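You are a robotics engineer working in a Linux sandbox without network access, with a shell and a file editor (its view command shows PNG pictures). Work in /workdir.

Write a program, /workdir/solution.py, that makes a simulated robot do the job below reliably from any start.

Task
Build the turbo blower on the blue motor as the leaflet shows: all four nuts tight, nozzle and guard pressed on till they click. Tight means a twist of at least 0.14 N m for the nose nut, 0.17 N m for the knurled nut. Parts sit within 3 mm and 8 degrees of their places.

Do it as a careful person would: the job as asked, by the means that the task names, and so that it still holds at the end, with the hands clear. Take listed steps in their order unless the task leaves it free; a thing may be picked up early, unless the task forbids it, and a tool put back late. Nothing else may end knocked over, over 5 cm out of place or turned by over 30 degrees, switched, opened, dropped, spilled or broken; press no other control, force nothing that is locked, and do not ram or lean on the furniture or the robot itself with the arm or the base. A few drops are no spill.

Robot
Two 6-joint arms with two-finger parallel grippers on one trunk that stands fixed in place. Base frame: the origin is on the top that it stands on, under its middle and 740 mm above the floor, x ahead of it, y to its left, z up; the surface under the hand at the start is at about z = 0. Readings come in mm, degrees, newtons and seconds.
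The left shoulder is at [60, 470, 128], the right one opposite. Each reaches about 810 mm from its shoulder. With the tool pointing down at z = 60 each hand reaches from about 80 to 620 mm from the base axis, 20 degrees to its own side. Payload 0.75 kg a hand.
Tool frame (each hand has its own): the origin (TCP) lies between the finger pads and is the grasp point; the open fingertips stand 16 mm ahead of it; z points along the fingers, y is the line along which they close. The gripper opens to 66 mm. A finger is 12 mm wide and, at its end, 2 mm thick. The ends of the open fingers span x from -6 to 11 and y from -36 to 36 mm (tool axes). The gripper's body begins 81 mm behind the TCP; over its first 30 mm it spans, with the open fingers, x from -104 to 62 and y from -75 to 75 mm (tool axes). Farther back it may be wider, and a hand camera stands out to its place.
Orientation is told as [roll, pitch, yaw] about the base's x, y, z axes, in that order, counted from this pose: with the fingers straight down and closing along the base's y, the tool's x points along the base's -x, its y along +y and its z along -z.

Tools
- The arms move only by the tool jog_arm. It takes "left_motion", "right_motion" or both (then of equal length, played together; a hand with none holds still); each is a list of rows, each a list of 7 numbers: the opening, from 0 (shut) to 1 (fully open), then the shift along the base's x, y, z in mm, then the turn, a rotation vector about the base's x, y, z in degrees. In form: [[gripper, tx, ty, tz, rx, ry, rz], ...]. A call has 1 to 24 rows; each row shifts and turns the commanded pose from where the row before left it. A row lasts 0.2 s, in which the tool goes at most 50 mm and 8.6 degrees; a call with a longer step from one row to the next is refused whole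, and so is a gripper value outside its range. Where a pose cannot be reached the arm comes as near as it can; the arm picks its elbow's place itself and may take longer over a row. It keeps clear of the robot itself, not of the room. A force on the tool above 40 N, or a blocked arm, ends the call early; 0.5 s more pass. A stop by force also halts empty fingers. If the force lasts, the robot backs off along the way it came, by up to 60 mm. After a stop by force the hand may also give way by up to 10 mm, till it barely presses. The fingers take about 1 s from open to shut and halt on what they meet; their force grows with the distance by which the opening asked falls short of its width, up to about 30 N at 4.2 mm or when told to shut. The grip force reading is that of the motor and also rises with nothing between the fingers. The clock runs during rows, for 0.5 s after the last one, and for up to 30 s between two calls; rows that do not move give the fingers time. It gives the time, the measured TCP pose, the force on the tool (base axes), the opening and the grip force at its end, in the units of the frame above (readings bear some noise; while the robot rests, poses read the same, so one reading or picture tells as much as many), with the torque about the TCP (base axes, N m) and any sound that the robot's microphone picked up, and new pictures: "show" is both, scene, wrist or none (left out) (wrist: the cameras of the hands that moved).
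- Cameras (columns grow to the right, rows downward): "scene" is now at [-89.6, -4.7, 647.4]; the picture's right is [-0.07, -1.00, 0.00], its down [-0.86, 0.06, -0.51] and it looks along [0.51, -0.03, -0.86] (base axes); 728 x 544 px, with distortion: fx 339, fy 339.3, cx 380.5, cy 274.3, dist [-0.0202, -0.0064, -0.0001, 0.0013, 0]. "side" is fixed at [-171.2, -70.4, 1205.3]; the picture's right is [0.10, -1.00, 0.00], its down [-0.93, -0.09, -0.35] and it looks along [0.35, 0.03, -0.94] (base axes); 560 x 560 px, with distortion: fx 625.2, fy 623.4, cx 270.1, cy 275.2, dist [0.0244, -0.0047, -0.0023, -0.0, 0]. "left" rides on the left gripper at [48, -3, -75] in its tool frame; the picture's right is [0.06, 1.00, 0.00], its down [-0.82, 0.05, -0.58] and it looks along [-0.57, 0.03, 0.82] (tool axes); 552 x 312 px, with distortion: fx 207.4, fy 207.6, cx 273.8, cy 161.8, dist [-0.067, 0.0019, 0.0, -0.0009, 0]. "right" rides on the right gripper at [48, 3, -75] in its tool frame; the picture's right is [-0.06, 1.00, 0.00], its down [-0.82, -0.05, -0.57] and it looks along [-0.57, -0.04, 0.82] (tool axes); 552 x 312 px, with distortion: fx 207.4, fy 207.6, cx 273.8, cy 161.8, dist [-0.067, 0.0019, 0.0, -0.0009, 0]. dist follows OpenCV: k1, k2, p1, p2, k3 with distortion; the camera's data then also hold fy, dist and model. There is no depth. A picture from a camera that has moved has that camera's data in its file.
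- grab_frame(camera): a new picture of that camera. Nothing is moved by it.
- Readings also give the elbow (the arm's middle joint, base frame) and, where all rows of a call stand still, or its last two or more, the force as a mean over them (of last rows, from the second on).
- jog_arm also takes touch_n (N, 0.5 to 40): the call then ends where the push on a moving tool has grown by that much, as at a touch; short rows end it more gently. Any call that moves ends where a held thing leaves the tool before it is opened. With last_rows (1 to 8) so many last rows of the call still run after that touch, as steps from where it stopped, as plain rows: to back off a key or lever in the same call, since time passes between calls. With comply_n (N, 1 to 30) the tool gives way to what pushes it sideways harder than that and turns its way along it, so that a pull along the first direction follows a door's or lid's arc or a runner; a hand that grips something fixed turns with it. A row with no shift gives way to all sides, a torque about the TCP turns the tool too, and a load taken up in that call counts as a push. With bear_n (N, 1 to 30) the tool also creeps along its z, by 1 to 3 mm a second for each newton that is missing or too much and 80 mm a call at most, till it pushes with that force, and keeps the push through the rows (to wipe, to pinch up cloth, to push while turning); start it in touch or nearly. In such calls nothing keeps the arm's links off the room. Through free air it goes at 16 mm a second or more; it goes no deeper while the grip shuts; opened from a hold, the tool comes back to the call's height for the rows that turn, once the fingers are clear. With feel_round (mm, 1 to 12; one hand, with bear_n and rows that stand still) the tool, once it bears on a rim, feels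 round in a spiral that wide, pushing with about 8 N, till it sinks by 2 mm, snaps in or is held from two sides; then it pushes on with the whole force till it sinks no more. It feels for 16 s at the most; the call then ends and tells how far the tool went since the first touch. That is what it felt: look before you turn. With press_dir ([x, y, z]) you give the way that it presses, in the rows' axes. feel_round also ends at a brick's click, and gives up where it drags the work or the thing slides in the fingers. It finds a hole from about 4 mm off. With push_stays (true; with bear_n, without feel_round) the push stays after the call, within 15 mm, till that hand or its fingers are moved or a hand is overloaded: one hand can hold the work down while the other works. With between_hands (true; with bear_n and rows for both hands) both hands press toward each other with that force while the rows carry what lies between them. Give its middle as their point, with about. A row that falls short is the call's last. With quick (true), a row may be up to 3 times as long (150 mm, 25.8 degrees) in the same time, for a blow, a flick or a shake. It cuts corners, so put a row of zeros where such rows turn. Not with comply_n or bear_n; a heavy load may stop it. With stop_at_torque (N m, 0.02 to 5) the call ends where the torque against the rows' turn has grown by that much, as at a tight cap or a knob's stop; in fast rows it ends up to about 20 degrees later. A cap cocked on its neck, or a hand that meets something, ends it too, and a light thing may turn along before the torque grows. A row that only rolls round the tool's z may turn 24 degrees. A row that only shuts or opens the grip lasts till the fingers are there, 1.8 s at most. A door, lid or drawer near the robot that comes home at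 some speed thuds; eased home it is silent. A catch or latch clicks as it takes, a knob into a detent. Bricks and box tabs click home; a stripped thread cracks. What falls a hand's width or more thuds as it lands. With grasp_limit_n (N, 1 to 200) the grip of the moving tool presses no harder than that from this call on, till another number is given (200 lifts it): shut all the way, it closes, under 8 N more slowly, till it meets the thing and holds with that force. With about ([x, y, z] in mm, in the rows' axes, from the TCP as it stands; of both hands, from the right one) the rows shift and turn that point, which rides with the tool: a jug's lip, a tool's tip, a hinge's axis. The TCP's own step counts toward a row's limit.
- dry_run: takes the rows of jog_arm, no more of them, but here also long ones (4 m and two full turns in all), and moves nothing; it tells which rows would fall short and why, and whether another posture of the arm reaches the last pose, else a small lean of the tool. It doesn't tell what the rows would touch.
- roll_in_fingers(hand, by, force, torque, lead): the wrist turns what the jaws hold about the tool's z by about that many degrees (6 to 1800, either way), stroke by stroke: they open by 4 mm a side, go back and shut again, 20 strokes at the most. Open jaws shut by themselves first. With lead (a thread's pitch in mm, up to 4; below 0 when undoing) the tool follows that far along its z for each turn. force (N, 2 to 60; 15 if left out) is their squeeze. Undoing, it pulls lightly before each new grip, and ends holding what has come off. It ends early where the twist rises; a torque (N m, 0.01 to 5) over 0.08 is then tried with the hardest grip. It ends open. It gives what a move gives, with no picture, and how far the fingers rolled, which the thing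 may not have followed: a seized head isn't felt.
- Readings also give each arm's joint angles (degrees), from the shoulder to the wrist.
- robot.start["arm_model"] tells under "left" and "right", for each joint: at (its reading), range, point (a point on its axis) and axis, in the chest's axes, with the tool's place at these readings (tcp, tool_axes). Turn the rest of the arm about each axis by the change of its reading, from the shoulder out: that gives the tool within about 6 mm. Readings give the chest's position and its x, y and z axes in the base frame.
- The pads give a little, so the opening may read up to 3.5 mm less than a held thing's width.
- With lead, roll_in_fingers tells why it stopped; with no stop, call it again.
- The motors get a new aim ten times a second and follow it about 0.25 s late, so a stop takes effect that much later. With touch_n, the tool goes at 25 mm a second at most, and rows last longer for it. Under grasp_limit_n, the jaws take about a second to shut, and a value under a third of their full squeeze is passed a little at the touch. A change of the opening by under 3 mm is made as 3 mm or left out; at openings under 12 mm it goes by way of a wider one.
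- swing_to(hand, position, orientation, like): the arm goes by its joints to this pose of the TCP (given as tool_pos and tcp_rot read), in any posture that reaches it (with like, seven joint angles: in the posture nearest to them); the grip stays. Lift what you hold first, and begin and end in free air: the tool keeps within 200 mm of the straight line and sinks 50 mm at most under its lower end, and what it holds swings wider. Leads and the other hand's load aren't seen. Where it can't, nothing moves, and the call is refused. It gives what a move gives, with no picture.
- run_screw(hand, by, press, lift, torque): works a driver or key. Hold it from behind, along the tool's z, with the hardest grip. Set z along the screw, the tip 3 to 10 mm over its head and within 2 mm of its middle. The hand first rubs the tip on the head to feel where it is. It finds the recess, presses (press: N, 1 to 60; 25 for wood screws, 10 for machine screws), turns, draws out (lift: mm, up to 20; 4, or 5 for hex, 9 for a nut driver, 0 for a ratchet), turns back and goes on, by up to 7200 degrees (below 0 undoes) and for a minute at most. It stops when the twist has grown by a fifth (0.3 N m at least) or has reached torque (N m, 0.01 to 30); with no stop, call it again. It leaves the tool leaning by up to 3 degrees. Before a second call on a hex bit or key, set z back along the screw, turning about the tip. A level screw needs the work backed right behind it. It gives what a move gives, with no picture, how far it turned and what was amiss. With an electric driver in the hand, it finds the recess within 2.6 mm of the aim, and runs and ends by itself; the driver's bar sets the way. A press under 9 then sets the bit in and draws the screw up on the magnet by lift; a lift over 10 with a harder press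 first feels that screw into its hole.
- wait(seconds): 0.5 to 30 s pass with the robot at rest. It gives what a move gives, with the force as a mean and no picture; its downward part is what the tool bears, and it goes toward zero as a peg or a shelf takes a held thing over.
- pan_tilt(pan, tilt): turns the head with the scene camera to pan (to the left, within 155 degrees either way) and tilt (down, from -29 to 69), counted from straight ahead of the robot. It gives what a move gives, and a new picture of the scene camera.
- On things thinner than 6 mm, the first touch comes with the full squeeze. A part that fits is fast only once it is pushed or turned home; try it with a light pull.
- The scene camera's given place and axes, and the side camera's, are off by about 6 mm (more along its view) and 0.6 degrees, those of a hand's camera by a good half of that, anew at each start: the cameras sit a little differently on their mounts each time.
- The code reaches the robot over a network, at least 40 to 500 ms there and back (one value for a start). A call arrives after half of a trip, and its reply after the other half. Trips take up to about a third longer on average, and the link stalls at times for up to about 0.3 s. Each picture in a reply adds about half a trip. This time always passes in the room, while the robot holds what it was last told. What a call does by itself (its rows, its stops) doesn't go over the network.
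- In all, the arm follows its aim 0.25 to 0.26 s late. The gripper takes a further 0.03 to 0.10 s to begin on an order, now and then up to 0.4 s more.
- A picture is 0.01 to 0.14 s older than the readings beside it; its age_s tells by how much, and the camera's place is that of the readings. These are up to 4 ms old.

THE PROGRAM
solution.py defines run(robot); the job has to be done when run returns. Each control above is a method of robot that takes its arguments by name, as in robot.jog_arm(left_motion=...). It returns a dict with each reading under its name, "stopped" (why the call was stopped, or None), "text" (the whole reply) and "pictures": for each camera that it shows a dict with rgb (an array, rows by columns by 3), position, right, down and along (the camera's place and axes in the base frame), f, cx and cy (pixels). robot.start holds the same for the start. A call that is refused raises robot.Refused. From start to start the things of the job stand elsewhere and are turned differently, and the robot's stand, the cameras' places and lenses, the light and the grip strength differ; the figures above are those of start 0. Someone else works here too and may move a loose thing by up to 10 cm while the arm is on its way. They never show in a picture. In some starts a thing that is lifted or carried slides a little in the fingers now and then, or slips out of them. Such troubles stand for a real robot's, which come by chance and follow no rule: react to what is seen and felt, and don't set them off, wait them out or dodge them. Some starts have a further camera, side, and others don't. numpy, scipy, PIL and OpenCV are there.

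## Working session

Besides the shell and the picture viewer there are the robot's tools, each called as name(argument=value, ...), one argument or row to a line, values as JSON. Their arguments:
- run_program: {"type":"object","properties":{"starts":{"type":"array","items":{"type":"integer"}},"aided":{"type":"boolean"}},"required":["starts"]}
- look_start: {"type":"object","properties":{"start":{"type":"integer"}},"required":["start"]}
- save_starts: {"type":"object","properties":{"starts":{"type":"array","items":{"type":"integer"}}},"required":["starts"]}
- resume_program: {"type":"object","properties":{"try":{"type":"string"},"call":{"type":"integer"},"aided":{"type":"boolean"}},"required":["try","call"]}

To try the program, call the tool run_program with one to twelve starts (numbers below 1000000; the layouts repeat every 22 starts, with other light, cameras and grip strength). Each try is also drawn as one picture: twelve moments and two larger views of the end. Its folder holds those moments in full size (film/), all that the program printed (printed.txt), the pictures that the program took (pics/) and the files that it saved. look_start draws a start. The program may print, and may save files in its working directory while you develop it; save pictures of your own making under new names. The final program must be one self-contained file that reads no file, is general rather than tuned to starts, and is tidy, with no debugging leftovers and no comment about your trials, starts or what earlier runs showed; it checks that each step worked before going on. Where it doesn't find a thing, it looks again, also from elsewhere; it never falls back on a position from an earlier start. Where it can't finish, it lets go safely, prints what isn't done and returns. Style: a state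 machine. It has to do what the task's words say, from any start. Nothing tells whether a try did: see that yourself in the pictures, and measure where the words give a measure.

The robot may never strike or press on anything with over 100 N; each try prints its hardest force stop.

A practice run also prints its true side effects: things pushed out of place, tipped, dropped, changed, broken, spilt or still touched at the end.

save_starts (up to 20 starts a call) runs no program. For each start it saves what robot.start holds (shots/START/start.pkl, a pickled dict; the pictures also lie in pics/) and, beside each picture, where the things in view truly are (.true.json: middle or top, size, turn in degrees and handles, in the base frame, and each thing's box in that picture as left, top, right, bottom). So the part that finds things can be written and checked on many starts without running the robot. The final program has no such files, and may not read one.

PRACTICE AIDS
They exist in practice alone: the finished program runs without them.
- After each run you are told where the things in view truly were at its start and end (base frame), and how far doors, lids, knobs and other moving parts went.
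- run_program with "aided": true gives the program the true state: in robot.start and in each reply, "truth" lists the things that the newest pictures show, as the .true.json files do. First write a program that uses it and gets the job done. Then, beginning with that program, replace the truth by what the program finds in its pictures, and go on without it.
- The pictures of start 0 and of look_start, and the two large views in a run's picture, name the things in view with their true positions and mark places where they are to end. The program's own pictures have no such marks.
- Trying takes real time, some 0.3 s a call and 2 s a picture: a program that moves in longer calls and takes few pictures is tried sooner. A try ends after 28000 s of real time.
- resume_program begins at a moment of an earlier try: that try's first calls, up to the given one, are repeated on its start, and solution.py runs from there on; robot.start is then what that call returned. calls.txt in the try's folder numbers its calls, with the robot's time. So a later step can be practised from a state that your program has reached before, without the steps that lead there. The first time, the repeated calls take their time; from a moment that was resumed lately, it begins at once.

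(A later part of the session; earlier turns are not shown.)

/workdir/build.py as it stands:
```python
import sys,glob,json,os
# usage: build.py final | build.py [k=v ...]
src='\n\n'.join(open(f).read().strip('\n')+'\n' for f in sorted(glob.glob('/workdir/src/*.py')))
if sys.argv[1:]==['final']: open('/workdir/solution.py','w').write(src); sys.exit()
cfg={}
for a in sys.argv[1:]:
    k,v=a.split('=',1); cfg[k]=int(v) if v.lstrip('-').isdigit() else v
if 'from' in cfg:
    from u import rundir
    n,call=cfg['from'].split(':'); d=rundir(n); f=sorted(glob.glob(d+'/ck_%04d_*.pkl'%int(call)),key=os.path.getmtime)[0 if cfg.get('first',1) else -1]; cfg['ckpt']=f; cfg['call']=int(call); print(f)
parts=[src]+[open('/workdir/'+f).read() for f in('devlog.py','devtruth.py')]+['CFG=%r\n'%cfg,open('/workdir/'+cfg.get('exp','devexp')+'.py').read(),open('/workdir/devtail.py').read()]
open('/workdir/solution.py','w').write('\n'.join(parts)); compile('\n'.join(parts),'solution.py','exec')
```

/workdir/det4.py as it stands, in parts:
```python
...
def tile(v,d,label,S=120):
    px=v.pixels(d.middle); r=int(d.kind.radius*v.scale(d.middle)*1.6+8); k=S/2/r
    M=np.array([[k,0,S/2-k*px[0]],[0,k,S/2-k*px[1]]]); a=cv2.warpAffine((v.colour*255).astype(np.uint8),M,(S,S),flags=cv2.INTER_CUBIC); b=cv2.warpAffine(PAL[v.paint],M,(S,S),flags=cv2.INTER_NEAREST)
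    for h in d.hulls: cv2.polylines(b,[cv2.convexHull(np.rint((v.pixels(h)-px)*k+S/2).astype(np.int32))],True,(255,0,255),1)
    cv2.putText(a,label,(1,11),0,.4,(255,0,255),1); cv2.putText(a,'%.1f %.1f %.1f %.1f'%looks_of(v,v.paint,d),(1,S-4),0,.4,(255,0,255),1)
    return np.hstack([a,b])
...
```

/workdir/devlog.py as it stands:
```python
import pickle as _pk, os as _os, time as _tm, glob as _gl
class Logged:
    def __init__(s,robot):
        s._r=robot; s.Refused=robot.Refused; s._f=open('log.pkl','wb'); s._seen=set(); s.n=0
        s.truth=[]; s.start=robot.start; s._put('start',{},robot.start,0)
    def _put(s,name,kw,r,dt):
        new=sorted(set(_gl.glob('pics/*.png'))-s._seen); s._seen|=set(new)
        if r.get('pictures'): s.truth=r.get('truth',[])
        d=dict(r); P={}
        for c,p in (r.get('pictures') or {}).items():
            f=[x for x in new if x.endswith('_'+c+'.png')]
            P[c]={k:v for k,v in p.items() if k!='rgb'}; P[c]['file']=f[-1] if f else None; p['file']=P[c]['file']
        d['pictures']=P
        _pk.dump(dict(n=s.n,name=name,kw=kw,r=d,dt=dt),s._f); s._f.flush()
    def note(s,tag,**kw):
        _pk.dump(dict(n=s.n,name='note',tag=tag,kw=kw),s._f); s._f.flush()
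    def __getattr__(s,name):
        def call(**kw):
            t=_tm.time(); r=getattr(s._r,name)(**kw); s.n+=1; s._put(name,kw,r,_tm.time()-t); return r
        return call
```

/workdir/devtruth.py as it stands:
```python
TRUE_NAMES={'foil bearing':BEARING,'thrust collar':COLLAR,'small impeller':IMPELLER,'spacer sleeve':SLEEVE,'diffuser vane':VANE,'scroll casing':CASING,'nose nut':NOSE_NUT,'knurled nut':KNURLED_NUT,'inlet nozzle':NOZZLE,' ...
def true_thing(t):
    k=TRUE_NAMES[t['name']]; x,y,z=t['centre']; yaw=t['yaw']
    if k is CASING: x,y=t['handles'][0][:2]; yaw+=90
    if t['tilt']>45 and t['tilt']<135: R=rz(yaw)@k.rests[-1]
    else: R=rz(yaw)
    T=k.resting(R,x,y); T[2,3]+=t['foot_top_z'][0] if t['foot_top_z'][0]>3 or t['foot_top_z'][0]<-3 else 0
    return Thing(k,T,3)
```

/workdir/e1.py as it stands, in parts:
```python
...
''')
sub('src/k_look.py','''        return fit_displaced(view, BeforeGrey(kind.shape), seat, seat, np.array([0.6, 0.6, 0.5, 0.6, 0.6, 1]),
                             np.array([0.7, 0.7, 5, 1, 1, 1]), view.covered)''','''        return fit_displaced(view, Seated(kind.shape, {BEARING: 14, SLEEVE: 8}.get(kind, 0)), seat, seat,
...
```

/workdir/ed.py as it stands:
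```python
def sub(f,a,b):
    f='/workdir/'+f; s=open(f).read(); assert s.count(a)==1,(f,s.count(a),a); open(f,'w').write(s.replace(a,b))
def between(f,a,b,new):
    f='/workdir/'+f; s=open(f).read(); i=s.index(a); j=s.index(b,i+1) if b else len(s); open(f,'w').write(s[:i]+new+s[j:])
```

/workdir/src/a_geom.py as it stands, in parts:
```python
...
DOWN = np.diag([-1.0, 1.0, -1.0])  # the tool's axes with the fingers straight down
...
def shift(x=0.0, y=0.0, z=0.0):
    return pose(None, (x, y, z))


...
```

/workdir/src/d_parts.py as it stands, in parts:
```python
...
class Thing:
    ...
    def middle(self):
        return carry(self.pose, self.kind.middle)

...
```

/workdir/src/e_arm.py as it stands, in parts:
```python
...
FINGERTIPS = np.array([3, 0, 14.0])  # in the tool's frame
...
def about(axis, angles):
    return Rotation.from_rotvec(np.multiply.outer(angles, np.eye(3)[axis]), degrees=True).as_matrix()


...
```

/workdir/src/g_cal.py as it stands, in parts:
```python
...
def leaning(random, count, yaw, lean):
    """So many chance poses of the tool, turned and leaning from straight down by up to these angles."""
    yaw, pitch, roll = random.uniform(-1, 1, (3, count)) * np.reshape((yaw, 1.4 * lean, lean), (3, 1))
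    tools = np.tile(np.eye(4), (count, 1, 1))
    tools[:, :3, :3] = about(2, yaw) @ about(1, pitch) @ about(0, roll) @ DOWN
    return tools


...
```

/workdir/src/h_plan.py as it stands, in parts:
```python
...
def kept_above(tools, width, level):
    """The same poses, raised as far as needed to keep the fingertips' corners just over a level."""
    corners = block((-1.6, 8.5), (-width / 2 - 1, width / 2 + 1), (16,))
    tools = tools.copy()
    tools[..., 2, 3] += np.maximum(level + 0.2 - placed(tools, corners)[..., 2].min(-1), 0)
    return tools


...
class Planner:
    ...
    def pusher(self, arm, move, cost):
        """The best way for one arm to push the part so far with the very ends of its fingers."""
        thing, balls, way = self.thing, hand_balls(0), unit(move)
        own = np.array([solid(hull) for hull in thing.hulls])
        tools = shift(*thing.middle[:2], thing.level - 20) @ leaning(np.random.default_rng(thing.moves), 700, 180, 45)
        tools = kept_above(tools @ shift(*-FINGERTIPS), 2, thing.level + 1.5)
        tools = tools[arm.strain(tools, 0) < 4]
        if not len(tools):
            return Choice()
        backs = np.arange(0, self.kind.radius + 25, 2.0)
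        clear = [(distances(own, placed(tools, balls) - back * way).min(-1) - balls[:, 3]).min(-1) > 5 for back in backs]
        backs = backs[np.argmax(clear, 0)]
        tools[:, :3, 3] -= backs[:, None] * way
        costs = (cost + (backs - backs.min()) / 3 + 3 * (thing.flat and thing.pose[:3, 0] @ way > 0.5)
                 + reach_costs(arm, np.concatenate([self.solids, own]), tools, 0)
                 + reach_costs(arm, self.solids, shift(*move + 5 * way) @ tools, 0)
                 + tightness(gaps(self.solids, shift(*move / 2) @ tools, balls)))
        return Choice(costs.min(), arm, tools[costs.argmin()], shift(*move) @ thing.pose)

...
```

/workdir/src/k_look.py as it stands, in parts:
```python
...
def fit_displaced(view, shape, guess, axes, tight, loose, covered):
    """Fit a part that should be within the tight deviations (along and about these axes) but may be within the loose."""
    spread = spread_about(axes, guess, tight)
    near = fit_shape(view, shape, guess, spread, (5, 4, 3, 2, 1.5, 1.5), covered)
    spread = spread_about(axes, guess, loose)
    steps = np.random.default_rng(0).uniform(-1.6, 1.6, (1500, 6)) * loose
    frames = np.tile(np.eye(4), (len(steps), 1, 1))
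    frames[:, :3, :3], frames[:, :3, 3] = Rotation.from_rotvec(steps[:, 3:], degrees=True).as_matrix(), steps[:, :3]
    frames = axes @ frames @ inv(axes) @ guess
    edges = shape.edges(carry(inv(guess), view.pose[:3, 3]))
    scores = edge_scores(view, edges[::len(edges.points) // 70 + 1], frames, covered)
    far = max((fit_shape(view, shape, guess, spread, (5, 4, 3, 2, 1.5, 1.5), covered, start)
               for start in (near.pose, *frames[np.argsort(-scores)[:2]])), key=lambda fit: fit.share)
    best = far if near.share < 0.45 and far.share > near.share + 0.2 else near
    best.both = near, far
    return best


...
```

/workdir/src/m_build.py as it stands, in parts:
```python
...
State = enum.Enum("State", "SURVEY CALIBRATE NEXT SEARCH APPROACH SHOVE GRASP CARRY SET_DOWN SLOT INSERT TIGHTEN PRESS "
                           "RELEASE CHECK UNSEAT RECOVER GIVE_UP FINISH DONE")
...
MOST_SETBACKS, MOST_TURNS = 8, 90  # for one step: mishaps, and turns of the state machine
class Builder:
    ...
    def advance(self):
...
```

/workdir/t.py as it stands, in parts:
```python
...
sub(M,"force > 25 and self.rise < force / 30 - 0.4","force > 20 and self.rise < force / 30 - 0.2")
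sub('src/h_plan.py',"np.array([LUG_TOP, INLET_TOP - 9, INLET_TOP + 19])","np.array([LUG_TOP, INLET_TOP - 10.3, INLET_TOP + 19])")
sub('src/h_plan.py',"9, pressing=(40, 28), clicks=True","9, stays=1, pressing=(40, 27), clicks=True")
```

```bash
cd /workdir && cp -r src src_049 && python - <<'EOF'
from ed import *
sub('src/k_look.py','''    best = far if near.share < 0.45 and far.share > near.share + 0.2 else near
    best.both = near, far
    return best
''','''    return far if near.share < 0.45 and far.share > near.share + 0.2 else near
''')
EOF
cat src/a_geom.py src/b_vision.py
```

```text
import collections
import contextlib
import copy
import enum
import itertools

import cv2
import numpy as np
from scipy.spatial.transform import Rotation


# ---------------------------------------------------------------- geometry (mm and degrees)

UP = np.array([0.0, 0.0, 1.0])
DOWN = np.diag([-1.0, 1.0, -1.0])  # the tool's axes with the fingers straight down


def turn(vector):
    return cv2.Rodrigues(np.radians(np.asarray(vector, float)))[0]


def turn_vector(rotation):
    return np.degrees(Rotation.from_matrix(rotation[:3, :3]).as_rotvec())


def rx(angle):
    return turn([angle, 0, 0])


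def ry(angle):
    return turn([0, angle, 0])


def rz(angle):
    return turn([0, 0, angle])


def pose(rotation=None, position=(0, 0, 0)):
    frame = np.eye(4)
    frame[:3, 3] = position
    if rotation is not None:
        frame[:3, :3] = rotation
    return frame


def shift(x=0.0, y=0.0, z=0.0):
    return pose(None, (x, y, z))


def twist(six):
    return pose(turn(six[3:]), six[:3])


def untwist(frame):
    return np.r_[frame[:3, 3], turn_vector(frame)]


def inv(frame):
    return pose(frame[:3, :3].T, -frame[:3, 3] @ frame[:3, :3])


def carry(frame, points):
    return np.asarray(points, float) @ frame[:3, :3].T + frame[:3, 3]


def norm(vectors):
    return np.linalg.norm(vectors, axis=-1)


def unit(vectors):
    return vectors / np.maximum(norm(vectors), 1e-9)[..., None]


def wrap(angle):
    return (angle + 180) % 360 - 180


def bearing_of(vector):
    return np.degrees(np.arctan2(vector[1], vector[0]))


def angle_between(a, b):
    return np.degrees(np.arccos(np.clip(unit(a) @ unit(b), -1, 1)))


def spokes(angles):
    angles = np.radians(angles)
    return np.stack([np.cos(angles), np.sin(angles), np.zeros_like(angles)], -1)


def least_squares(residuals, start, rounds=4, step=1e-3):
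    """Gauss-Newton on residuals that are already scaled by their deviations."""
    x = np.array(start, float)
    for _ in range(rounds):
        r = residuals(x)
        slope = np.array([residuals(x + step * e) - r for e in np.eye(len(x))]).T / step
        x -= np.linalg.lstsq(slope, r, rcond=None)[0]
    return x


# ---------------------------------------------------------------- pictures and edge fitting

BRIGHT, DARK, ORANGE, BRASS, GREY, ANY = range(6)  # what is higher inside an edge than outside
CUE_STEP = np.array([0.10, 0.10, 0.025, 0.018, 0.012, 0.0])  # the least step of each cue that counts


def cues(colour):
    r, g, b = colour[..., 0], colour[..., 1], colour[..., 2]
    total = r + g + b + 0.12
    light = np.log(np.maximum(total, 0.05))
    return np.stack([light, -light, (r - g) / total, (0.5 * (r + g) - b) / total, (r - g) / total, 0 * r], -1)


def sample(image, pixels):
    flat = np.clip(pixels.reshape(-1, 2), -9, 9999).astype(np.float32)
    count = len(flat)
    flat = np.concatenate([flat, np.zeros((-count % 256 or 256, 2), np.float32)]).reshape(-1, 256, 2)
    values = cv2.remap(image, flat, None, cv2.INTER_CUBIC, borderMode=cv2.BORDER_REPLICATE)
    return values.reshape(-1, *image.shape[2:])[:count].reshape(*pixels.shape[:-1], *image.shape[2:])


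class Paint(enum.IntEnum):
    BENCH, HIDDEN, SILVER, BLACK, RED, ORANGE, BRASS, YELLOW = range(8)


def paints(colour):
    """Each pixel's paint, told by how its hue and brightness differ from those of the green bench."""
    colour = cv2.GaussianBlur(colour, (0, 0), 0.6)
    r, g, b = np.moveaxis(colour, -1, 0)
    green = (g > 1.12 * r) & (g > 1.02 * b) & (g > 0.2)
    bench = np.median(colour[green], 0) if green.sum() > 400 else np.array([0.47, 0.61, 0.53])
    r, light, b = np.moveaxis(np.log((colour + 0.03) / (bench + 0.03)), -1, 0)
    strength, hue = np.hypot(r - light, b - light), np.degrees(np.arctan2(b - light, r - light))
    bright = light > 0.25
    even = cv2.morphologyEx(light, cv2.MORPH_GRADIENT, np.ones((9, 9))) < 0.2
    rules = {Paint.RED: (strength > 0.45) & (hue > -8) & (hue < 14),
             Paint.ORANGE: (strength > 0.42) & (hue < 0) & (hue > np.where(light < -0.6, -54, -36)) & ~bright,
             Paint.YELLOW: (strength > 0.65) & (hue < -55) & (hue > -110) & (light > -0.5),
             Paint.BRASS: (strength > np.where(bright, 0.2, 0.26)) & (hue < np.where(bright, -8, -24)) & (hue > -110),
             Paint.BENCH: (strength < np.select([(hue < -24) | (hue > 100), even], [0.27, 0.22], 0.15)) & (light > -0.85),
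             Paint.SILVER: light > -0.2}
    return np.select(list(rules.values()), list(rules), Paint.BLACK).astype(np.uint8)


class View:
    """A picture with its lens, the camera's pose in the base frame and a mask of covered pixels."""

    def __init__(self, picture):
        self.colour = picture["rgb"].astype(np.float32) / 255
        self.focal = np.array([picture["f"], picture.get("fy", picture["f"])], float)
        self.centre = np.array([picture["cx"], picture["cy"]], float)
        self.dist = np.array(picture.get("dist", np.zeros(5)), float)
        u, _, vt = np.linalg.svd(np.array([picture["right"], picture["down"], picture["along"]], float).T)
        self.pose = pose(u @ vt, picture["position"])
        self.covered = np.zeros(self.colour.shape[:2], np.uint8)

    def lens(self, points):
        depth = np.maximum(points[..., 2], 1e-3)
        x, y = np.clip(points[..., 0] / depth, -6, 6), np.clip(points[..., 1] / depth, -6, 6)
        k1, k2, p1, p2, k3 = self.dist
        r = np.minimum(x * x + y * y, 4.3)
        gain = 1 + r * (k1 + r * (k2 + r * k3))
        bent = np.stack([x * gain + 2 * p1 * x * y + p2 * (r + 2 * x * x),
                         y * gain + 2 * p2 * x * y + p1 * (r + 2 * y * y)], -1)
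        return self.centre + self.focal * bent

    def pixels(self, points):
        return self.lens(carry(inv(self.pose), points))

    def scale(self, points):
        """Pixels a millimetre at these points."""
        return self.focal[0] / np.maximum((points - self.pose[:3, 3]) @ self.pose[:3, 2], 1)

    def rays(self, pixels):
        matrix = np.array([[self.focal[0], 0, self.centre[0]], [0, self.focal[1], self.centre[1]], [0, 0, 1]])
        flat = cv2.undistortPoints(np.asarray(pixels, float).reshape(-1, 1, 2), matrix, self.dist)[:, 0]
        return unit(np.c_[flat, np.ones(len(flat))]) @ self.pose[:3, :3].T

    def on_level(self, pixels, height):
        rays = self.rays(pixels)
        return self.pose[:3, 3] + rays * ((height - self.pose[2, 3]) / np.minimum(rays[:, 2], -1e-3))[:, None]

    def shows(self, pixels, covered=None):
        covered = self.covered if covered is None else covered
        rows, columns = covered.shape
        u, v = np.rint(pixels[..., 0]).astype(int), np.rint(pixels[..., 1]).astype(int)
        inside = (u >= 2) & (u < columns - 2) & (v >= 2) & (v < rows - 2)
        return inside & (covered[np.clip(v, 0, rows - 1), np.clip(u, 0, columns - 1)] == 0)

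    def cover(self, hulls, margin=2, onto=None):
        """The mask with the outlines of these convex point sets (base frame) added."""
        mask = (self.covered if onto is None else onto).copy()
        for points in hulls:
            local = carry(inv(self.pose), points)
            local = local[local[:, 2] > 5]
            if len(local) > 2:
                outline = cv2.convexHull(np.rint(self.lens(local)).astype(np.int32))
                cv2.fillConvexPoly(mask, outline, 1)
                if margin:
                    cv2.polylines(mask, [outline], True, 1, 2 * margin + 1)
        return mask


class Edges:
    """Points on a thing's visible edges, with the way along each edge, the way out of it and its cue."""

    def __init__(self, points, along, out, cue):
        self.points = np.reshape(points, (-1, 3))
        self.along = np.broadcast_to(along, self.points.shape)
        self.out = np.broadcast_to(out, self.points.shape)
        self.cue = np.broadcast_to(cue, len(self.points)).astype(int)

    def __getitem__(self, keep):
        return Edges(self.points[keep], self.along[keep], self.out[keep], self.cue[keep])

    def moved(self, frame):
        return Edges(carry(frame, self.points), self.along @ frame[:3, :3].T, self.out @ frame[:3, :3].T, self.cue)

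    @staticmethod
    def join(parts):
        return Edges(*(np.concatenate([getattr(p, name) for p in parts]) for name in ("points", "along", "out", "cue")))

    @staticmethod
    def circle(radius, height, cue, step=2.0):
        out = spokes(np.linspace(0, 360, int(np.clip(2 * np.pi * radius / step, 14, 110)), endpoint=False))
        return Edges(radius * out + height * UP, np.cross(UP, out), out, cue)

    @staticmethod
    def line(a, b, out, cue, step=2.0):
        a, b = np.asarray(a, float), np.asarray(b, float)
        count = max(1, int(round(norm(b - a) / step)) - 1)
        return Edges(a + np.outer(np.arange(1, count + 1) / (count + 1), b - a), unit(b - a), out, cue)

    def in_picture(self, view, to_camera):
        """Pixels of the points and the unit normals there, pointing out."""
        at = view.lens(carry(to_camera, self.points))
        along = unit(view.lens(carry(to_camera, self.points + 0.1 * self.along)) - at)
        normal = np.stack([along[:, 1], -along[:, 0]], -1)
        outward = view.lens(carry(to_camera, self.points + 0.1 * self.out)) - at
        return at, normal * np.where((outward * normal).sum(1) < 0, -1, 1)[:, None]


def find_steps(view, at, normal, cue, reach):
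    """Along each normal, the offset of the best colour step that has the right cue, and whether there is one."""
    offsets = np.arange(-reach - 1.5, reach + 1.51, 0.5)
    colours = sample(view.colour, at[:, None] + normal[:, None] * offsets[:, None])
    rows = np.arange(len(at))
    level = cues(colours)[rows, :, cue]
    size = norm(colours[:, 4:] - colours[:, :-4])
    offsets = offsets[2:-2]
    fits = (level[:, :-4] - level[:, 4:] >= CUE_STEP[cue][:, None])[:, 1:-1]
    peak = fits & (size[:, 1:-1] >= size[:, :-2]) & (size[:, 1:-1] >= size[:, 2:]) & (size[:, 1:-1] > 0.04)
    worth = peak * np.sqrt(size[:, 1:-1]) * np.exp(-0.5 * (offsets[1:-1] / reach) ** 2)
    best = worth.argmax(1) + 1
    before, top, after = size[rows, best - 1], size[rows, best], size[rows, best + 1]
    between = np.clip(0.5 * (before - after) / np.minimum(before - 2 * top + after, -1e-6), -1, 1)
    return offsets[best] + 0.5 * between, peak.any(1)


class Fit:
    """A shape's pose in the base frame as one picture has it, and how well its edges were met."""

    def __init__(self, frame, share=0.0, count=0, seen=0.0, information=None):
        self.pose, self.share, self.count, self.seen, self.information = frame, share, count, seen, information


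def spread_about(axes, frame, deviations):
    """Deviations along and about some axes (a pose), as a spread for a shape that has this pose."""
    relative = inv(frame) @ axes
    rotation, lever = relative[:3, :3], np.radians(np.cross(relative[:3, 3], relative[:3, :3].T).T)
    return np.block([[rotation, lever], [0 * rotation, rotation]]) * deviations


def fit_shape(view, shape, guess, spread, reaches=(4, 3, 2, 1.5), covered=None, start=None):
    """Move a shape from a guess onto its edges. spread: how far it may be off along and about its own axes."""
    spread = np.asarray(spread, float)
    spread = np.diag(spread) if spread.ndim == 1 else spread
    prior = inv(view.pose) @ guess
    x = np.zeros(spread.shape[1])
    if start is not None:
        x = np.linalg.lstsq(spread, untwist(inv(guess) @ start), rcond=None)[0]
    for reach in reaches:
        to_camera = prior @ twist(spread @ x)
        edges = shape.edges(inv(to_camera)[:3, 3])
        at, normal = edges.in_picture(view, to_camera)
        visible = view.shows(at, covered)
        if visible.sum() < 6:
            return Fit(guess)
        edges, at, normal = edges[visible], at[visible], normal[visible]
        offset, found = find_steps(view, at, normal, edges.cue, reach)
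        slope = np.array([((view.lens(carry(prior @ twist(spread @ (x + 1e-3 * e)), edges.points)) - at)
                           * normal).sum(1) for e in np.eye(len(x))]).T / 1e-3
        step = np.zeros(len(x))
        for width in np.linspace(reach, 0.3 * reach, 4):
            weight = found / (1 + ((offset - slope @ step) / width) ** 2) ** 2 / 0.6 ** 2
            information = slope.T @ (slope * weight[:, None])
            step = np.linalg.solve(information + np.eye(len(x)), slope.T @ (weight * offset) - x)
        x += step
    met = found & (np.abs(offset - slope @ step) < 0.8)
    return Fit(guess @ twist(spread @ x), met.mean(), met.sum(), visible.mean(), information)


def edge_scores(view, edges, frames, covered=None):
    """For each of many poses of the same edges, how much of them the picture shows (-1 to 1)."""
    local = inv(view.pose) @ frames
    points = np.stack([edges.points, edges.points + 0.1 * edges.along, edges.points + 0.1 * edges.out])
    at, ahead, outside = view.lens(np.einsum("fij,knj->kfni", local[:, :3, :3], points) + local[:, None, :3, 3])
    along = unit(ahead - at)
    normal = np.stack([along[..., 1], -along[..., 0]], -1)
    normal *= np.where(((outside - at) * normal).sum(-1) < 0, -1.4, 1.4)[..., None]
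    pick = np.broadcast_to(edges.cue[None, :, None], (*at.shape[:2], 1))
    step = np.take_along_axis(cues(sample(view.colour, at - normal)) - cues(sample(view.colour, at + normal)), pick, 2)
    value = np.clip(step[..., 0] / (4 * CUE_STEP[edges.cue] + 1e-6), -1, 1)
    visible = view.shows(at, covered) & (edges.cue != ANY)
    return (value * visible).sum(1) / np.maximum(visible.sum(1), 0.4 * len(edges.points))
```

```bash
cd /workdir && cat src/g_cal.py; sed -n 1,22p src/d_parts.py; sed -n 95,120p src/d_parts.py
```

```text
# ---------------------------------------------------------------- finding the motor, and the arms' errors by it

def grid_of(half, step):
    marks = np.arange(-(half // step), half // step + 1) * step
    return np.stack([*np.meshgrid(marks, marks), np.zeros((len(marks),) * 2)], -1).reshape(-1, 3)


def shifted(frame, offsets):
    frames = np.repeat(frame[None], len(offsets), 0)
    frames[:, :3, 3] += offsets
    return frames


def find_plate(view, guess, half, depths=(0,)):
    """The motor's slotted plate within so many mm of a guess: first its rim, then its slots, then both together."""
    frames = shifted(guess, np.concatenate([grid_of(half, 3) + depth * UP for depth in depths]))
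    scores = edge_scores(view, Edges.circle(PLATE_RADIUS, 0, GREY, 14), frames)
    best = Fit(guess)
    for _ in range(4):
        rim = frames[scores.argmax()]
        scores[norm(frames[:, :3, 3] - rim[:3, 3]) < 9] = -1
        turned = np.concatenate([shifted(rim @ pose(rz(yaw)), grid_of(6, 2)) for yaw in range(-24, 25, 2)])
        start = turned[edge_scores(view, SLOT_EDGES[::3], turned).argmax()]
        fit = fit_shape(view, PLATE, start, PLATE_SPREAD, (6, 6, 5, 4, 3, 2, 1.5, 1.5))
        best = max(best, fit, key=lambda f: f.share)
        if best.share > 0.85:
            break
    return best


PLATE_SPREAD = np.array([8, 8, 12, 4, 4, 4])
MOUNT_SPREAD = np.array([3, 3, 3, 0.4, 0.4, 0.4])
ARM_SPREAD = np.r_[np.full(6, 2.0), MOUNT_SPREAD]


def weighting(information, spread, floor):
    """The matrix that scales a pose's error by how well a fit has told it."""
    covariance = np.linalg.inv(information + 0.01 * np.eye(6)) * np.outer(spread, spread) + np.diag(np.square(floor))
    return np.linalg.cholesky(np.linalg.inv(covariance)).T


def leaning(random, count, yaw, lean):
    """So many chance poses of the tool, turned and leaning from straight down by up to these angles."""
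    yaw, pitch, roll = random.uniform(-1, 1, (3, count)) * np.reshape((yaw, 1.4 * lean, lean), (3, 1))
    tools = np.tile(np.eye(4), (count, 1, 1))
    tools[:, :3, :3] = about(2, yaw) @ about(1, pitch) @ about(0, roll) @ DOWN
    return tools


def looking_at(arm, solids, targets, reaches, strain, room):
    """Easy poses of the tool, with so much room round the hand, in each of which its camera has a target in sight."""
    random, size = np.random.default_rng(0), len(targets)
    yaw, pitch, roll = random.uniform((-150, -50, -35), (150, 65, 35), (size, 3)).T
    tools = np.tile(np.eye(4), (size, 1, 1))
    tools[:, :3, :3] = about(2, yaw) @ about(1, pitch) @ about(0, roll) @ DOWN
    sight = np.c_[random.uniform((-0.7, -0.45), (0.7, -0.2), (size, 2)), np.ones(size)]
    spot = carry(arm.mount, unit(sight) * random.uniform(*reaches, (size, 1)))
    tools[:, :3, 3] = targets - np.einsum("nij,nj->ni", tools[:, :3, :3], spot)
    tools = tools[arm.strain(tools) < strain]
    return tools[gaps(solids, tools, hand_balls(FULL_OPENING)) > room]


class Calibration:
    """The joints' zero errors, the cameras' seats and the motor's place, from views of the plate and the fingers."""

    def __init__(self, arms, room):
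        self.arms, self.room = arms, room
        self.first_guess = untwist(room.motor)[[0, 1, 5]]
        self.unknowns = np.zeros(27)  # per arm six joints and six for the camera, then the motor's x, y and yaw
        self.plates, self.fingers = [], []

    def unpack(self, unknowns, arm):
        own = unknowns[12 * self.arms.index(arm):][:12] * ARM_SPREAD
        x, y, yaw = self.first_guess + unknowns[24:] * (8, 8, 2)
        return own[:6], arm.nominal_mount @ twist(own[6:]), pose(rz(yaw), (x, y, PLATE_HEIGHT))

    def plate_errors(self, unknowns, arm, joints, seen):
        offsets, mount, motor = self.unpack(unknowns, arm)
        errors = inv(motor) @ forward(arm.side, joints + offsets) @ mount @ seen
        return np.c_[errors[:, :3, 3], Rotation.from_matrix(errors[:, :3, :3]).as_rotvec(degrees=True)]

    def residuals(self, unknowns):
        parts = [unknowns]
        for arm in self.arms:
            own = [entry[1:] for entry in self.plates if entry[0] is arm]
            if own:
                joints, seen, weights = map(np.array, zip(*own))
                parts.append(np.einsum("nij,nj->ni", weights, self.plate_errors(unknowns, arm, joints, seen)).ravel())
        for arm, seat, weight in self.fingers:
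            parts.append(weight @ untwist(inv(self.unpack(unknowns, arm)[1]) @ seat))
        return np.concatenate(parts)

    def solve(self):
        self.unknowns = least_squares(self.residuals, self.unknowns, 3)
        for arm in self.arms:
            arm.offsets, arm.mount, self.room.motor = self.unpack(self.unknowns, arm)

    def count(self, arm):
        return sum(entry[0] is arm for entry in self.plates)

    def add_plate(self, arm, view):
        fit = find_plate(view, self.room.motor, *((18,) if self.count(arm) > 2 else (66, (-24, -12, 0, 12, 24))))
        if fit.share > 0.7 and fit.count > 90:
            weight = weighting(fit.information, PLATE_SPREAD, (0.15, 0.15, 0.15, 0.06, 0.06, 0.04))
            self.plates.append((arm, view.joints, inv(view.pose) @ fit.pose, weight))
            self.solve()

    def add_fingers(self, arm, views):
        """In the mean of several pictures only the fingers are sharp, and they show where the camera sits."""
        view = copy.copy(views[0])
        view.colour, view.pose = np.mean([v.colour for v in views], 0), np.eye(4)
        fingers = Drawing(finger_edges(arm.width).moved(inv(arm.mount)))
        fit = fit_shape(view, fingers, np.eye(4), MOUNT_SPREAD, (8, 7, 6, 5, 4, 3, 2, 1.5), covered=0 * view.covered)
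        if fit.share > 0.6:
            weight = weighting(fit.information, MOUNT_SPREAD, (0.12, 0.12, 0.12, 0.01, 0.01, 0.01))
            self.fingers.append((arm, arm.mount @ inv(fit.pose), weight))
            self.solve()

    def viewpoints(self, arm, count):
        """Postures that see the whole plate and tell the most, the first of them from well above it."""
        tools = looking_at(arm, self.room.solids(), np.tile(self.room.motor[:3, 3], (6000, 1)), (170, 380), 0.5, 45)
        seen = np.linalg.inv(tools @ arm.mount) @ self.room.motor
        eyes = np.linalg.inv(seen)[:, :3, 3]
        lens = arm.first_view
        keep = (lens.shows(lens.lens(placed(seen, PLATE.fixed.points[::5]))).mean(1) > 0.72) & (unit(eyes)[:, 2] > 0.7)
        keep &= tools[:, 1, 3] * np.sign(SHOULDERS[arm.side][1]) > -150
        joints, seen, height = arm.solve(tools[keep]), seen[keep], tools[keep, 2, 3]
        distance, steep = norm(eyes[keep]), unit(eyes[keep])[:, 2]
        slopes = np.stack([self.plate_errors(self.unknowns + 1e-3 * e, arm, joints, seen) for e in np.eye(27)], -1) / 1e-3
        slopes /= np.outer(0.5 + (distance / 250) ** 2 / 2, (0.2, 0.2, 0.3, 0.12, 0.12, 0.06))[..., None]
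        chosen, information = [], np.eye(27)
        for turn_number in range(count):
            gain = np.linalg.slogdet(information + np.swapaxes(slopes, 1, 2) @ slopes)[1]
            gain[chosen] = 0
            chosen.append((gain if turn_number else steep + np.minimum(height, 290) / 300).argmax())
            information = information + slopes[chosen[-1]].T @ slopes[chosen[-1]]
        tour = chosen[:1]
        while len(tour) < count:
            tour.append(min(set(chosen) - set(tour), key=lambda i: norm(joints[i] - joints[tour[-1]])))
        return arm.tool_at(joints[tour])
# ---------------------------------------------------------------- the motor and its parts

PLATE_HEIGHT, PLATE_RADIUS, RECESS_RADIUS = 82.5, 92.8, 31.8
SHAFT_STEP, SHAFT_TOP, STUD_TOP, SLOT_DEPTH, RECESS_DEPTH = 3.2, 72.5, 53.0, 6.5, 22.0  # over and under the plate's top
CASING_SEAT, LUG_TOP, INLET_TOP = 1.5, 38.0, 70.0
STUD_ANGLES = (35, 140, -75)
STUDS = [shift(*80 * spokes(angle)) for angle in STUD_ANGLES]
SLOTS = [pose(rz(13 + i * 360 / 7)) @ pose(rz(60), (52, 0, 0)) for i in range(7)]
SLOT_EDGES = Edges.join([outline_edges(wedge(15.3, 1.85, 4.9, 3, 12), DARK).moved(slot) for slot in SLOTS])
PLATE = Drawing(Edges.join([SLOT_EDGES, Edges.circle(PLATE_RADIUS, 0, GREY, 4), Edges.circle(RECESS_RADIUS, 0, ANY, 3)]))

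UPRIGHT, LYING, INVERTED = np.eye(3), ry(90), rx(180)
LOOSE, GENTLE, FIRM = 4, 14, 200  # limits of the grip's force


def drum(radius, bottom, top, top_radius=None):
    ring = spokes(np.linspace(0, 360, 12 if radius < 15 else 24, endpoint=False))
    return np.concatenate([radius * ring + bottom * UP, (top_radius or radius) * ring + top * UP])


def block(x, y, z):
    return np.array([(a, b, c) for a in x for b in y for c in z], float)
KINDS = [BEARING, COLLAR, VANE, IMPELLER, SLEEVE, NOSE_NUT, CASING, KNURLED_NUT, NOZZLE, GUARD]


class Thing:
    """A part somewhere in the base frame, resting on a level. clarity: how well it was seen, in pixels a millimetre."""

    def __init__(self, kind, frame, level=0.0):
        self.kind, self.pose, self.level = kind, frame, level
        self.clarity, self.moves, self.failed_grips = 0.0, 0, []

    @property
    def middle(self):
        return carry(self.pose, self.kind.middle)

    @property
    def hulls(self):
        return [carry(self.pose, hull) for hull in self.kind.hulls]

    @property
    def upright(self):
        return self.pose[2, 2] > 0.9

    @property
    def flat(self):
        return self.kind is VANE and not self.upright
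```

```bash
cd /workdir && python - <<'EOF'
from ed import *
between('src/g_cal.py',"def leaning(","    sight = np.c_",'''def leaning(random, count, least, most):
    """So many chance poses of the tool, with a yaw, pitch and roll between these limits."""
    yaw, pitch, roll = random.uniform(least, most, (count, 3)).T
    tools = np.tile(np.eye(4), (count, 1, 1))
    tools[:, :3, :3] = about(2, yaw) @ about(1, pitch) @ about(0, roll) @ DOWN
    return tools


def looking_at(arm, solids, targets, reaches, strain, room):
    """Easy poses of the tool, with so much room round the hand, in each of which its camera has a target in sight."""
    random, size = np.random.default_rng(0), len(targets)
    tools = leaning(random, size, (-150, -50, -35), (150, 65, 35))
''')
sub('src/h_plan.py',"        tools = shift(*thing.middle[:2], thing.level - 20) @ leaning(np.random.default_rng(thing.moves), 700, 180, 45)\n        tools = kept_above(tools @ shift(*-FINGERTIPS), 2, thing.level + 1.5)\n",
"        tools = leaning(np.random.default_rng(thing.moves), 700, (-180, -63, -45), (180, 63, 45))\n        tools = kept_above(shift(*thing.middle[:2], thing.level - 20) @ tools @ shift(*-FINGERTIPS), 2, thing.level + 1.5)\n")
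sub('src/a_geom.py',"import collections\n",'''"""Build the turbo blower on the blue motor.

The leaflet's order: foil bearing, thrust collar, seven vanes, impeller, sleeve, nose nut, casing, three knurled nuts,
nozzle, guard. The arms' errors are first measured on the motor's slotted plate. Then each part is found, looked at from
close by, taken, looked at in the fingers, fitted, tightened or pressed home, and looked at in its seat. The state machine
that does so is the class Builder at the end.
"""
import collections
''')
EOF
grep -n "leaning" src/*.py | cut -c1-120; cat > exp_quit.py <<'EOF'
class Dev(Builder):
    def stop(s): return False
    def one(s):
        if not hasattr(s,'once'): s.once=1; s.advance(); s.turns=MOST_TURNS-1; return State.SLOT
        return s.advance()
EOF
ls runs/049_start59 | grep CARRY | head -4; 
```

```text
src/g_cal.py:42:def leaning(random, count, least, most):
src/g_cal.py:53:    tools = leaning(random, size, (-150, -50, -35), (150, 65, 35))
src/h_plan.py:218:        tools = leaning(np.random.default_rng(thing.moves), 700, (-180, -63, -45), (180, 63, 45))
ck_0042_CARRY.pkl
ck_0070_CARRY.pkl
ck_0087_CARRY.pkl
ck_0108_CARRY.pkl
```

```bash
cd /workdir && python build.py from=49_59:87 exp=exp_quit
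```

```text
/workdir/runs/049_start59/ck_0087_CARRY.pkl
```

resume_program(
  try="runs/049_start59",
  call=87,
  aided=true,
)

```text
start 59: the program ran to its end; ended at 313 s after 11 calls; force stops 0; side effects: none; picture: runs/050_start59/film.png
truly, at the start (base frame, mm): foil bearing middle [467.0, 166.0, 11.0], turned -52.0 degrees; thrust collar middle [202.0, -158.0, 8.0], turned -59.0 degrees; small impeller middle [445.0, 15.0, 23.0], turned -125.0 degrees; spacer sleeve middle [156.0, 52.0, 8.0], turned 72.0 degrees; diffuser vane middle [253.0, 158.0, 12.0], turned 107.0 degrees; diffuser vane middle [319.0, 195.0, 12.0], turned -103.0 degrees; diffuser vane middle [434.0, 107.0, 12.0], turned 64.0 degrees; diffuser vane middle [461.0, 371.0, 12.0], turned 78.0 degrees; diffuser vane middle [197.0, 279.0, 12.0], turned 166.0 degrees; diffuser vane middle [227.0, 23.0, 12.0], turned 81.0 degrees; diffuser vane middle [185.0, 232.0, 12.0], turned -125.0 degrees; scroll casing middle [474.0, -209.0, 35.0], turned 173.0 degrees; nose nut middle [85.0, -160.0, 10.0], turned 74.0 degrees; knurled nut middle [480.0, -358.0, 9.0], turned 163.0 degrees; knurled nut middle [256.0, -352.0, 9.0], turned -48.0 degrees; knurled nut middle [463.0, -480.0, 9.0], turned -165.0 degrees
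truly, at the end (base frame, mm): foil bearing middle [320.0, -50.0, 59.0], turned -112.0 degrees; thrust collar middle [320.0, -50.0, 78.0], turned 31.0 degrees; small impeller middle [445.0, 15.0, 23.0], turned -125.0 degrees; spacer sleeve middle [156.0, 52.0, 8.0], turned 72.0 degrees; diffuser vane middle [253.0, 158.0, 12.0], turned 107.0 degrees; diffuser vane middle [107.0, 148.0, 12.0], turned 0.0 degrees; diffuser vane middle [434.0, 107.0, 12.0], turned 64.0 degrees; diffuser vane middle [461.0, 371.0, 12.0], turned 78.0 degrees; diffuser vane middle [197.0, 279.0, 12.0], turned 166.0 degrees; diffuser vane middle [227.0, 23.0, 12.0], turned 81.0 degrees; diffuser vane middle [185.0, 232.0, 12.0], turned -125.0 degrees; scroll casing middle [474.0, -209.0, 35.0], turned 173.0 degrees; nose nut middle [85.0, -160.0, 10.0], turned 74.0 degrees; knurled nut middle [480.0, -358.0, 9.0], turned 163.0 degrees; knurled nut middle [256.0, -352.0, 9.0], turned -48.0 degrees; knurled nut middle [463.0, -480.0, 9.0], turned -165.0 degrees
end DONE left 16 built 2 calls 98 [] 0
```

```bash
cd /workdir && cut -c1-200 runs/050_start59/trace.txt
```

```text
#87 CARRY diffuser vane left 16 cpu 0
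     #88 l rows 17 w 7.6 gf 33 F [-11.  20.  -6.] rel [10.7 -0.5 21.   0.  -8.  -0.1]    
   in_hand diffuser vane share 0.73 n 49 seen 1.00 [ 0.1  0.  -0.4 -0.1 -0.1 -0. ]  at [285.1  -0.3 108.3] TRUE c[289.  -1. 110.] z[ 96. 124.] yaw 176 tilt 7
#88 SLOT diffuser vane left 16 cpu 1
#88 GIVE_UP diffuser vane left 16 cpu 1
Not finished (it does not get on). Not fitted: 7 diffuser vane, 1 impeller, 1 spacer sleeve, 1 nose nut, 1 scroll casing, 3 knurled nut, 1 nozzle, 1 guard.
     #90 l rows 3 w 7.6 gf 33 F [  6. -12.   0.] rel [11.1 -0.7 21.1 -0.  -8.  -0.2]    
     #91 l rows 3 w 7.6 gf 33 F [ 2. -4. -5.] rel [10.7 -0.1 27.8  0.2 -7.9 -0.2]    
     #93 l rows 37 w 7.6 gf 33 F [ 2. -1.  6.] rel [ 0.3  0.4 26.4  0.1 -0.2 -0. ]    
     #94 l rows 4 w 7.6 gf 33 F [ 1. -1.  6.] rel [ 0.3  0.4  5.   0.2 -0.1 -0.2]    
     #95 l rows 4 w 7.6 gf 33 F [ 1. -2. 13.] rel [-0.1  0.1 -0.9  0.1 -0.1 -0.2]    
     #96 l rows 3 w 20.7 gf 0 F [ 1. -0.  7.] rel [-0.2  0.5 -2.2  0.3 -0.1 -0.2]    
     #97 l rows 8 w 20.7 gf 0 F [-2. -1. -9.] at [115. 149.  80.]    
#97 FINISH diffuser vane left 16 cpu 2
     #98 l rows 17 w 66.0 gf 0 F [ 3. -1. -7.] at [289. 470. 290.]    
```

```bash
cd /workdir && python build.py && df -h /workdir | tail -1 && du -sh runs
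```

```text
/dev/vda        252G  9.1G   73G  12% /
5.7G	runs
```

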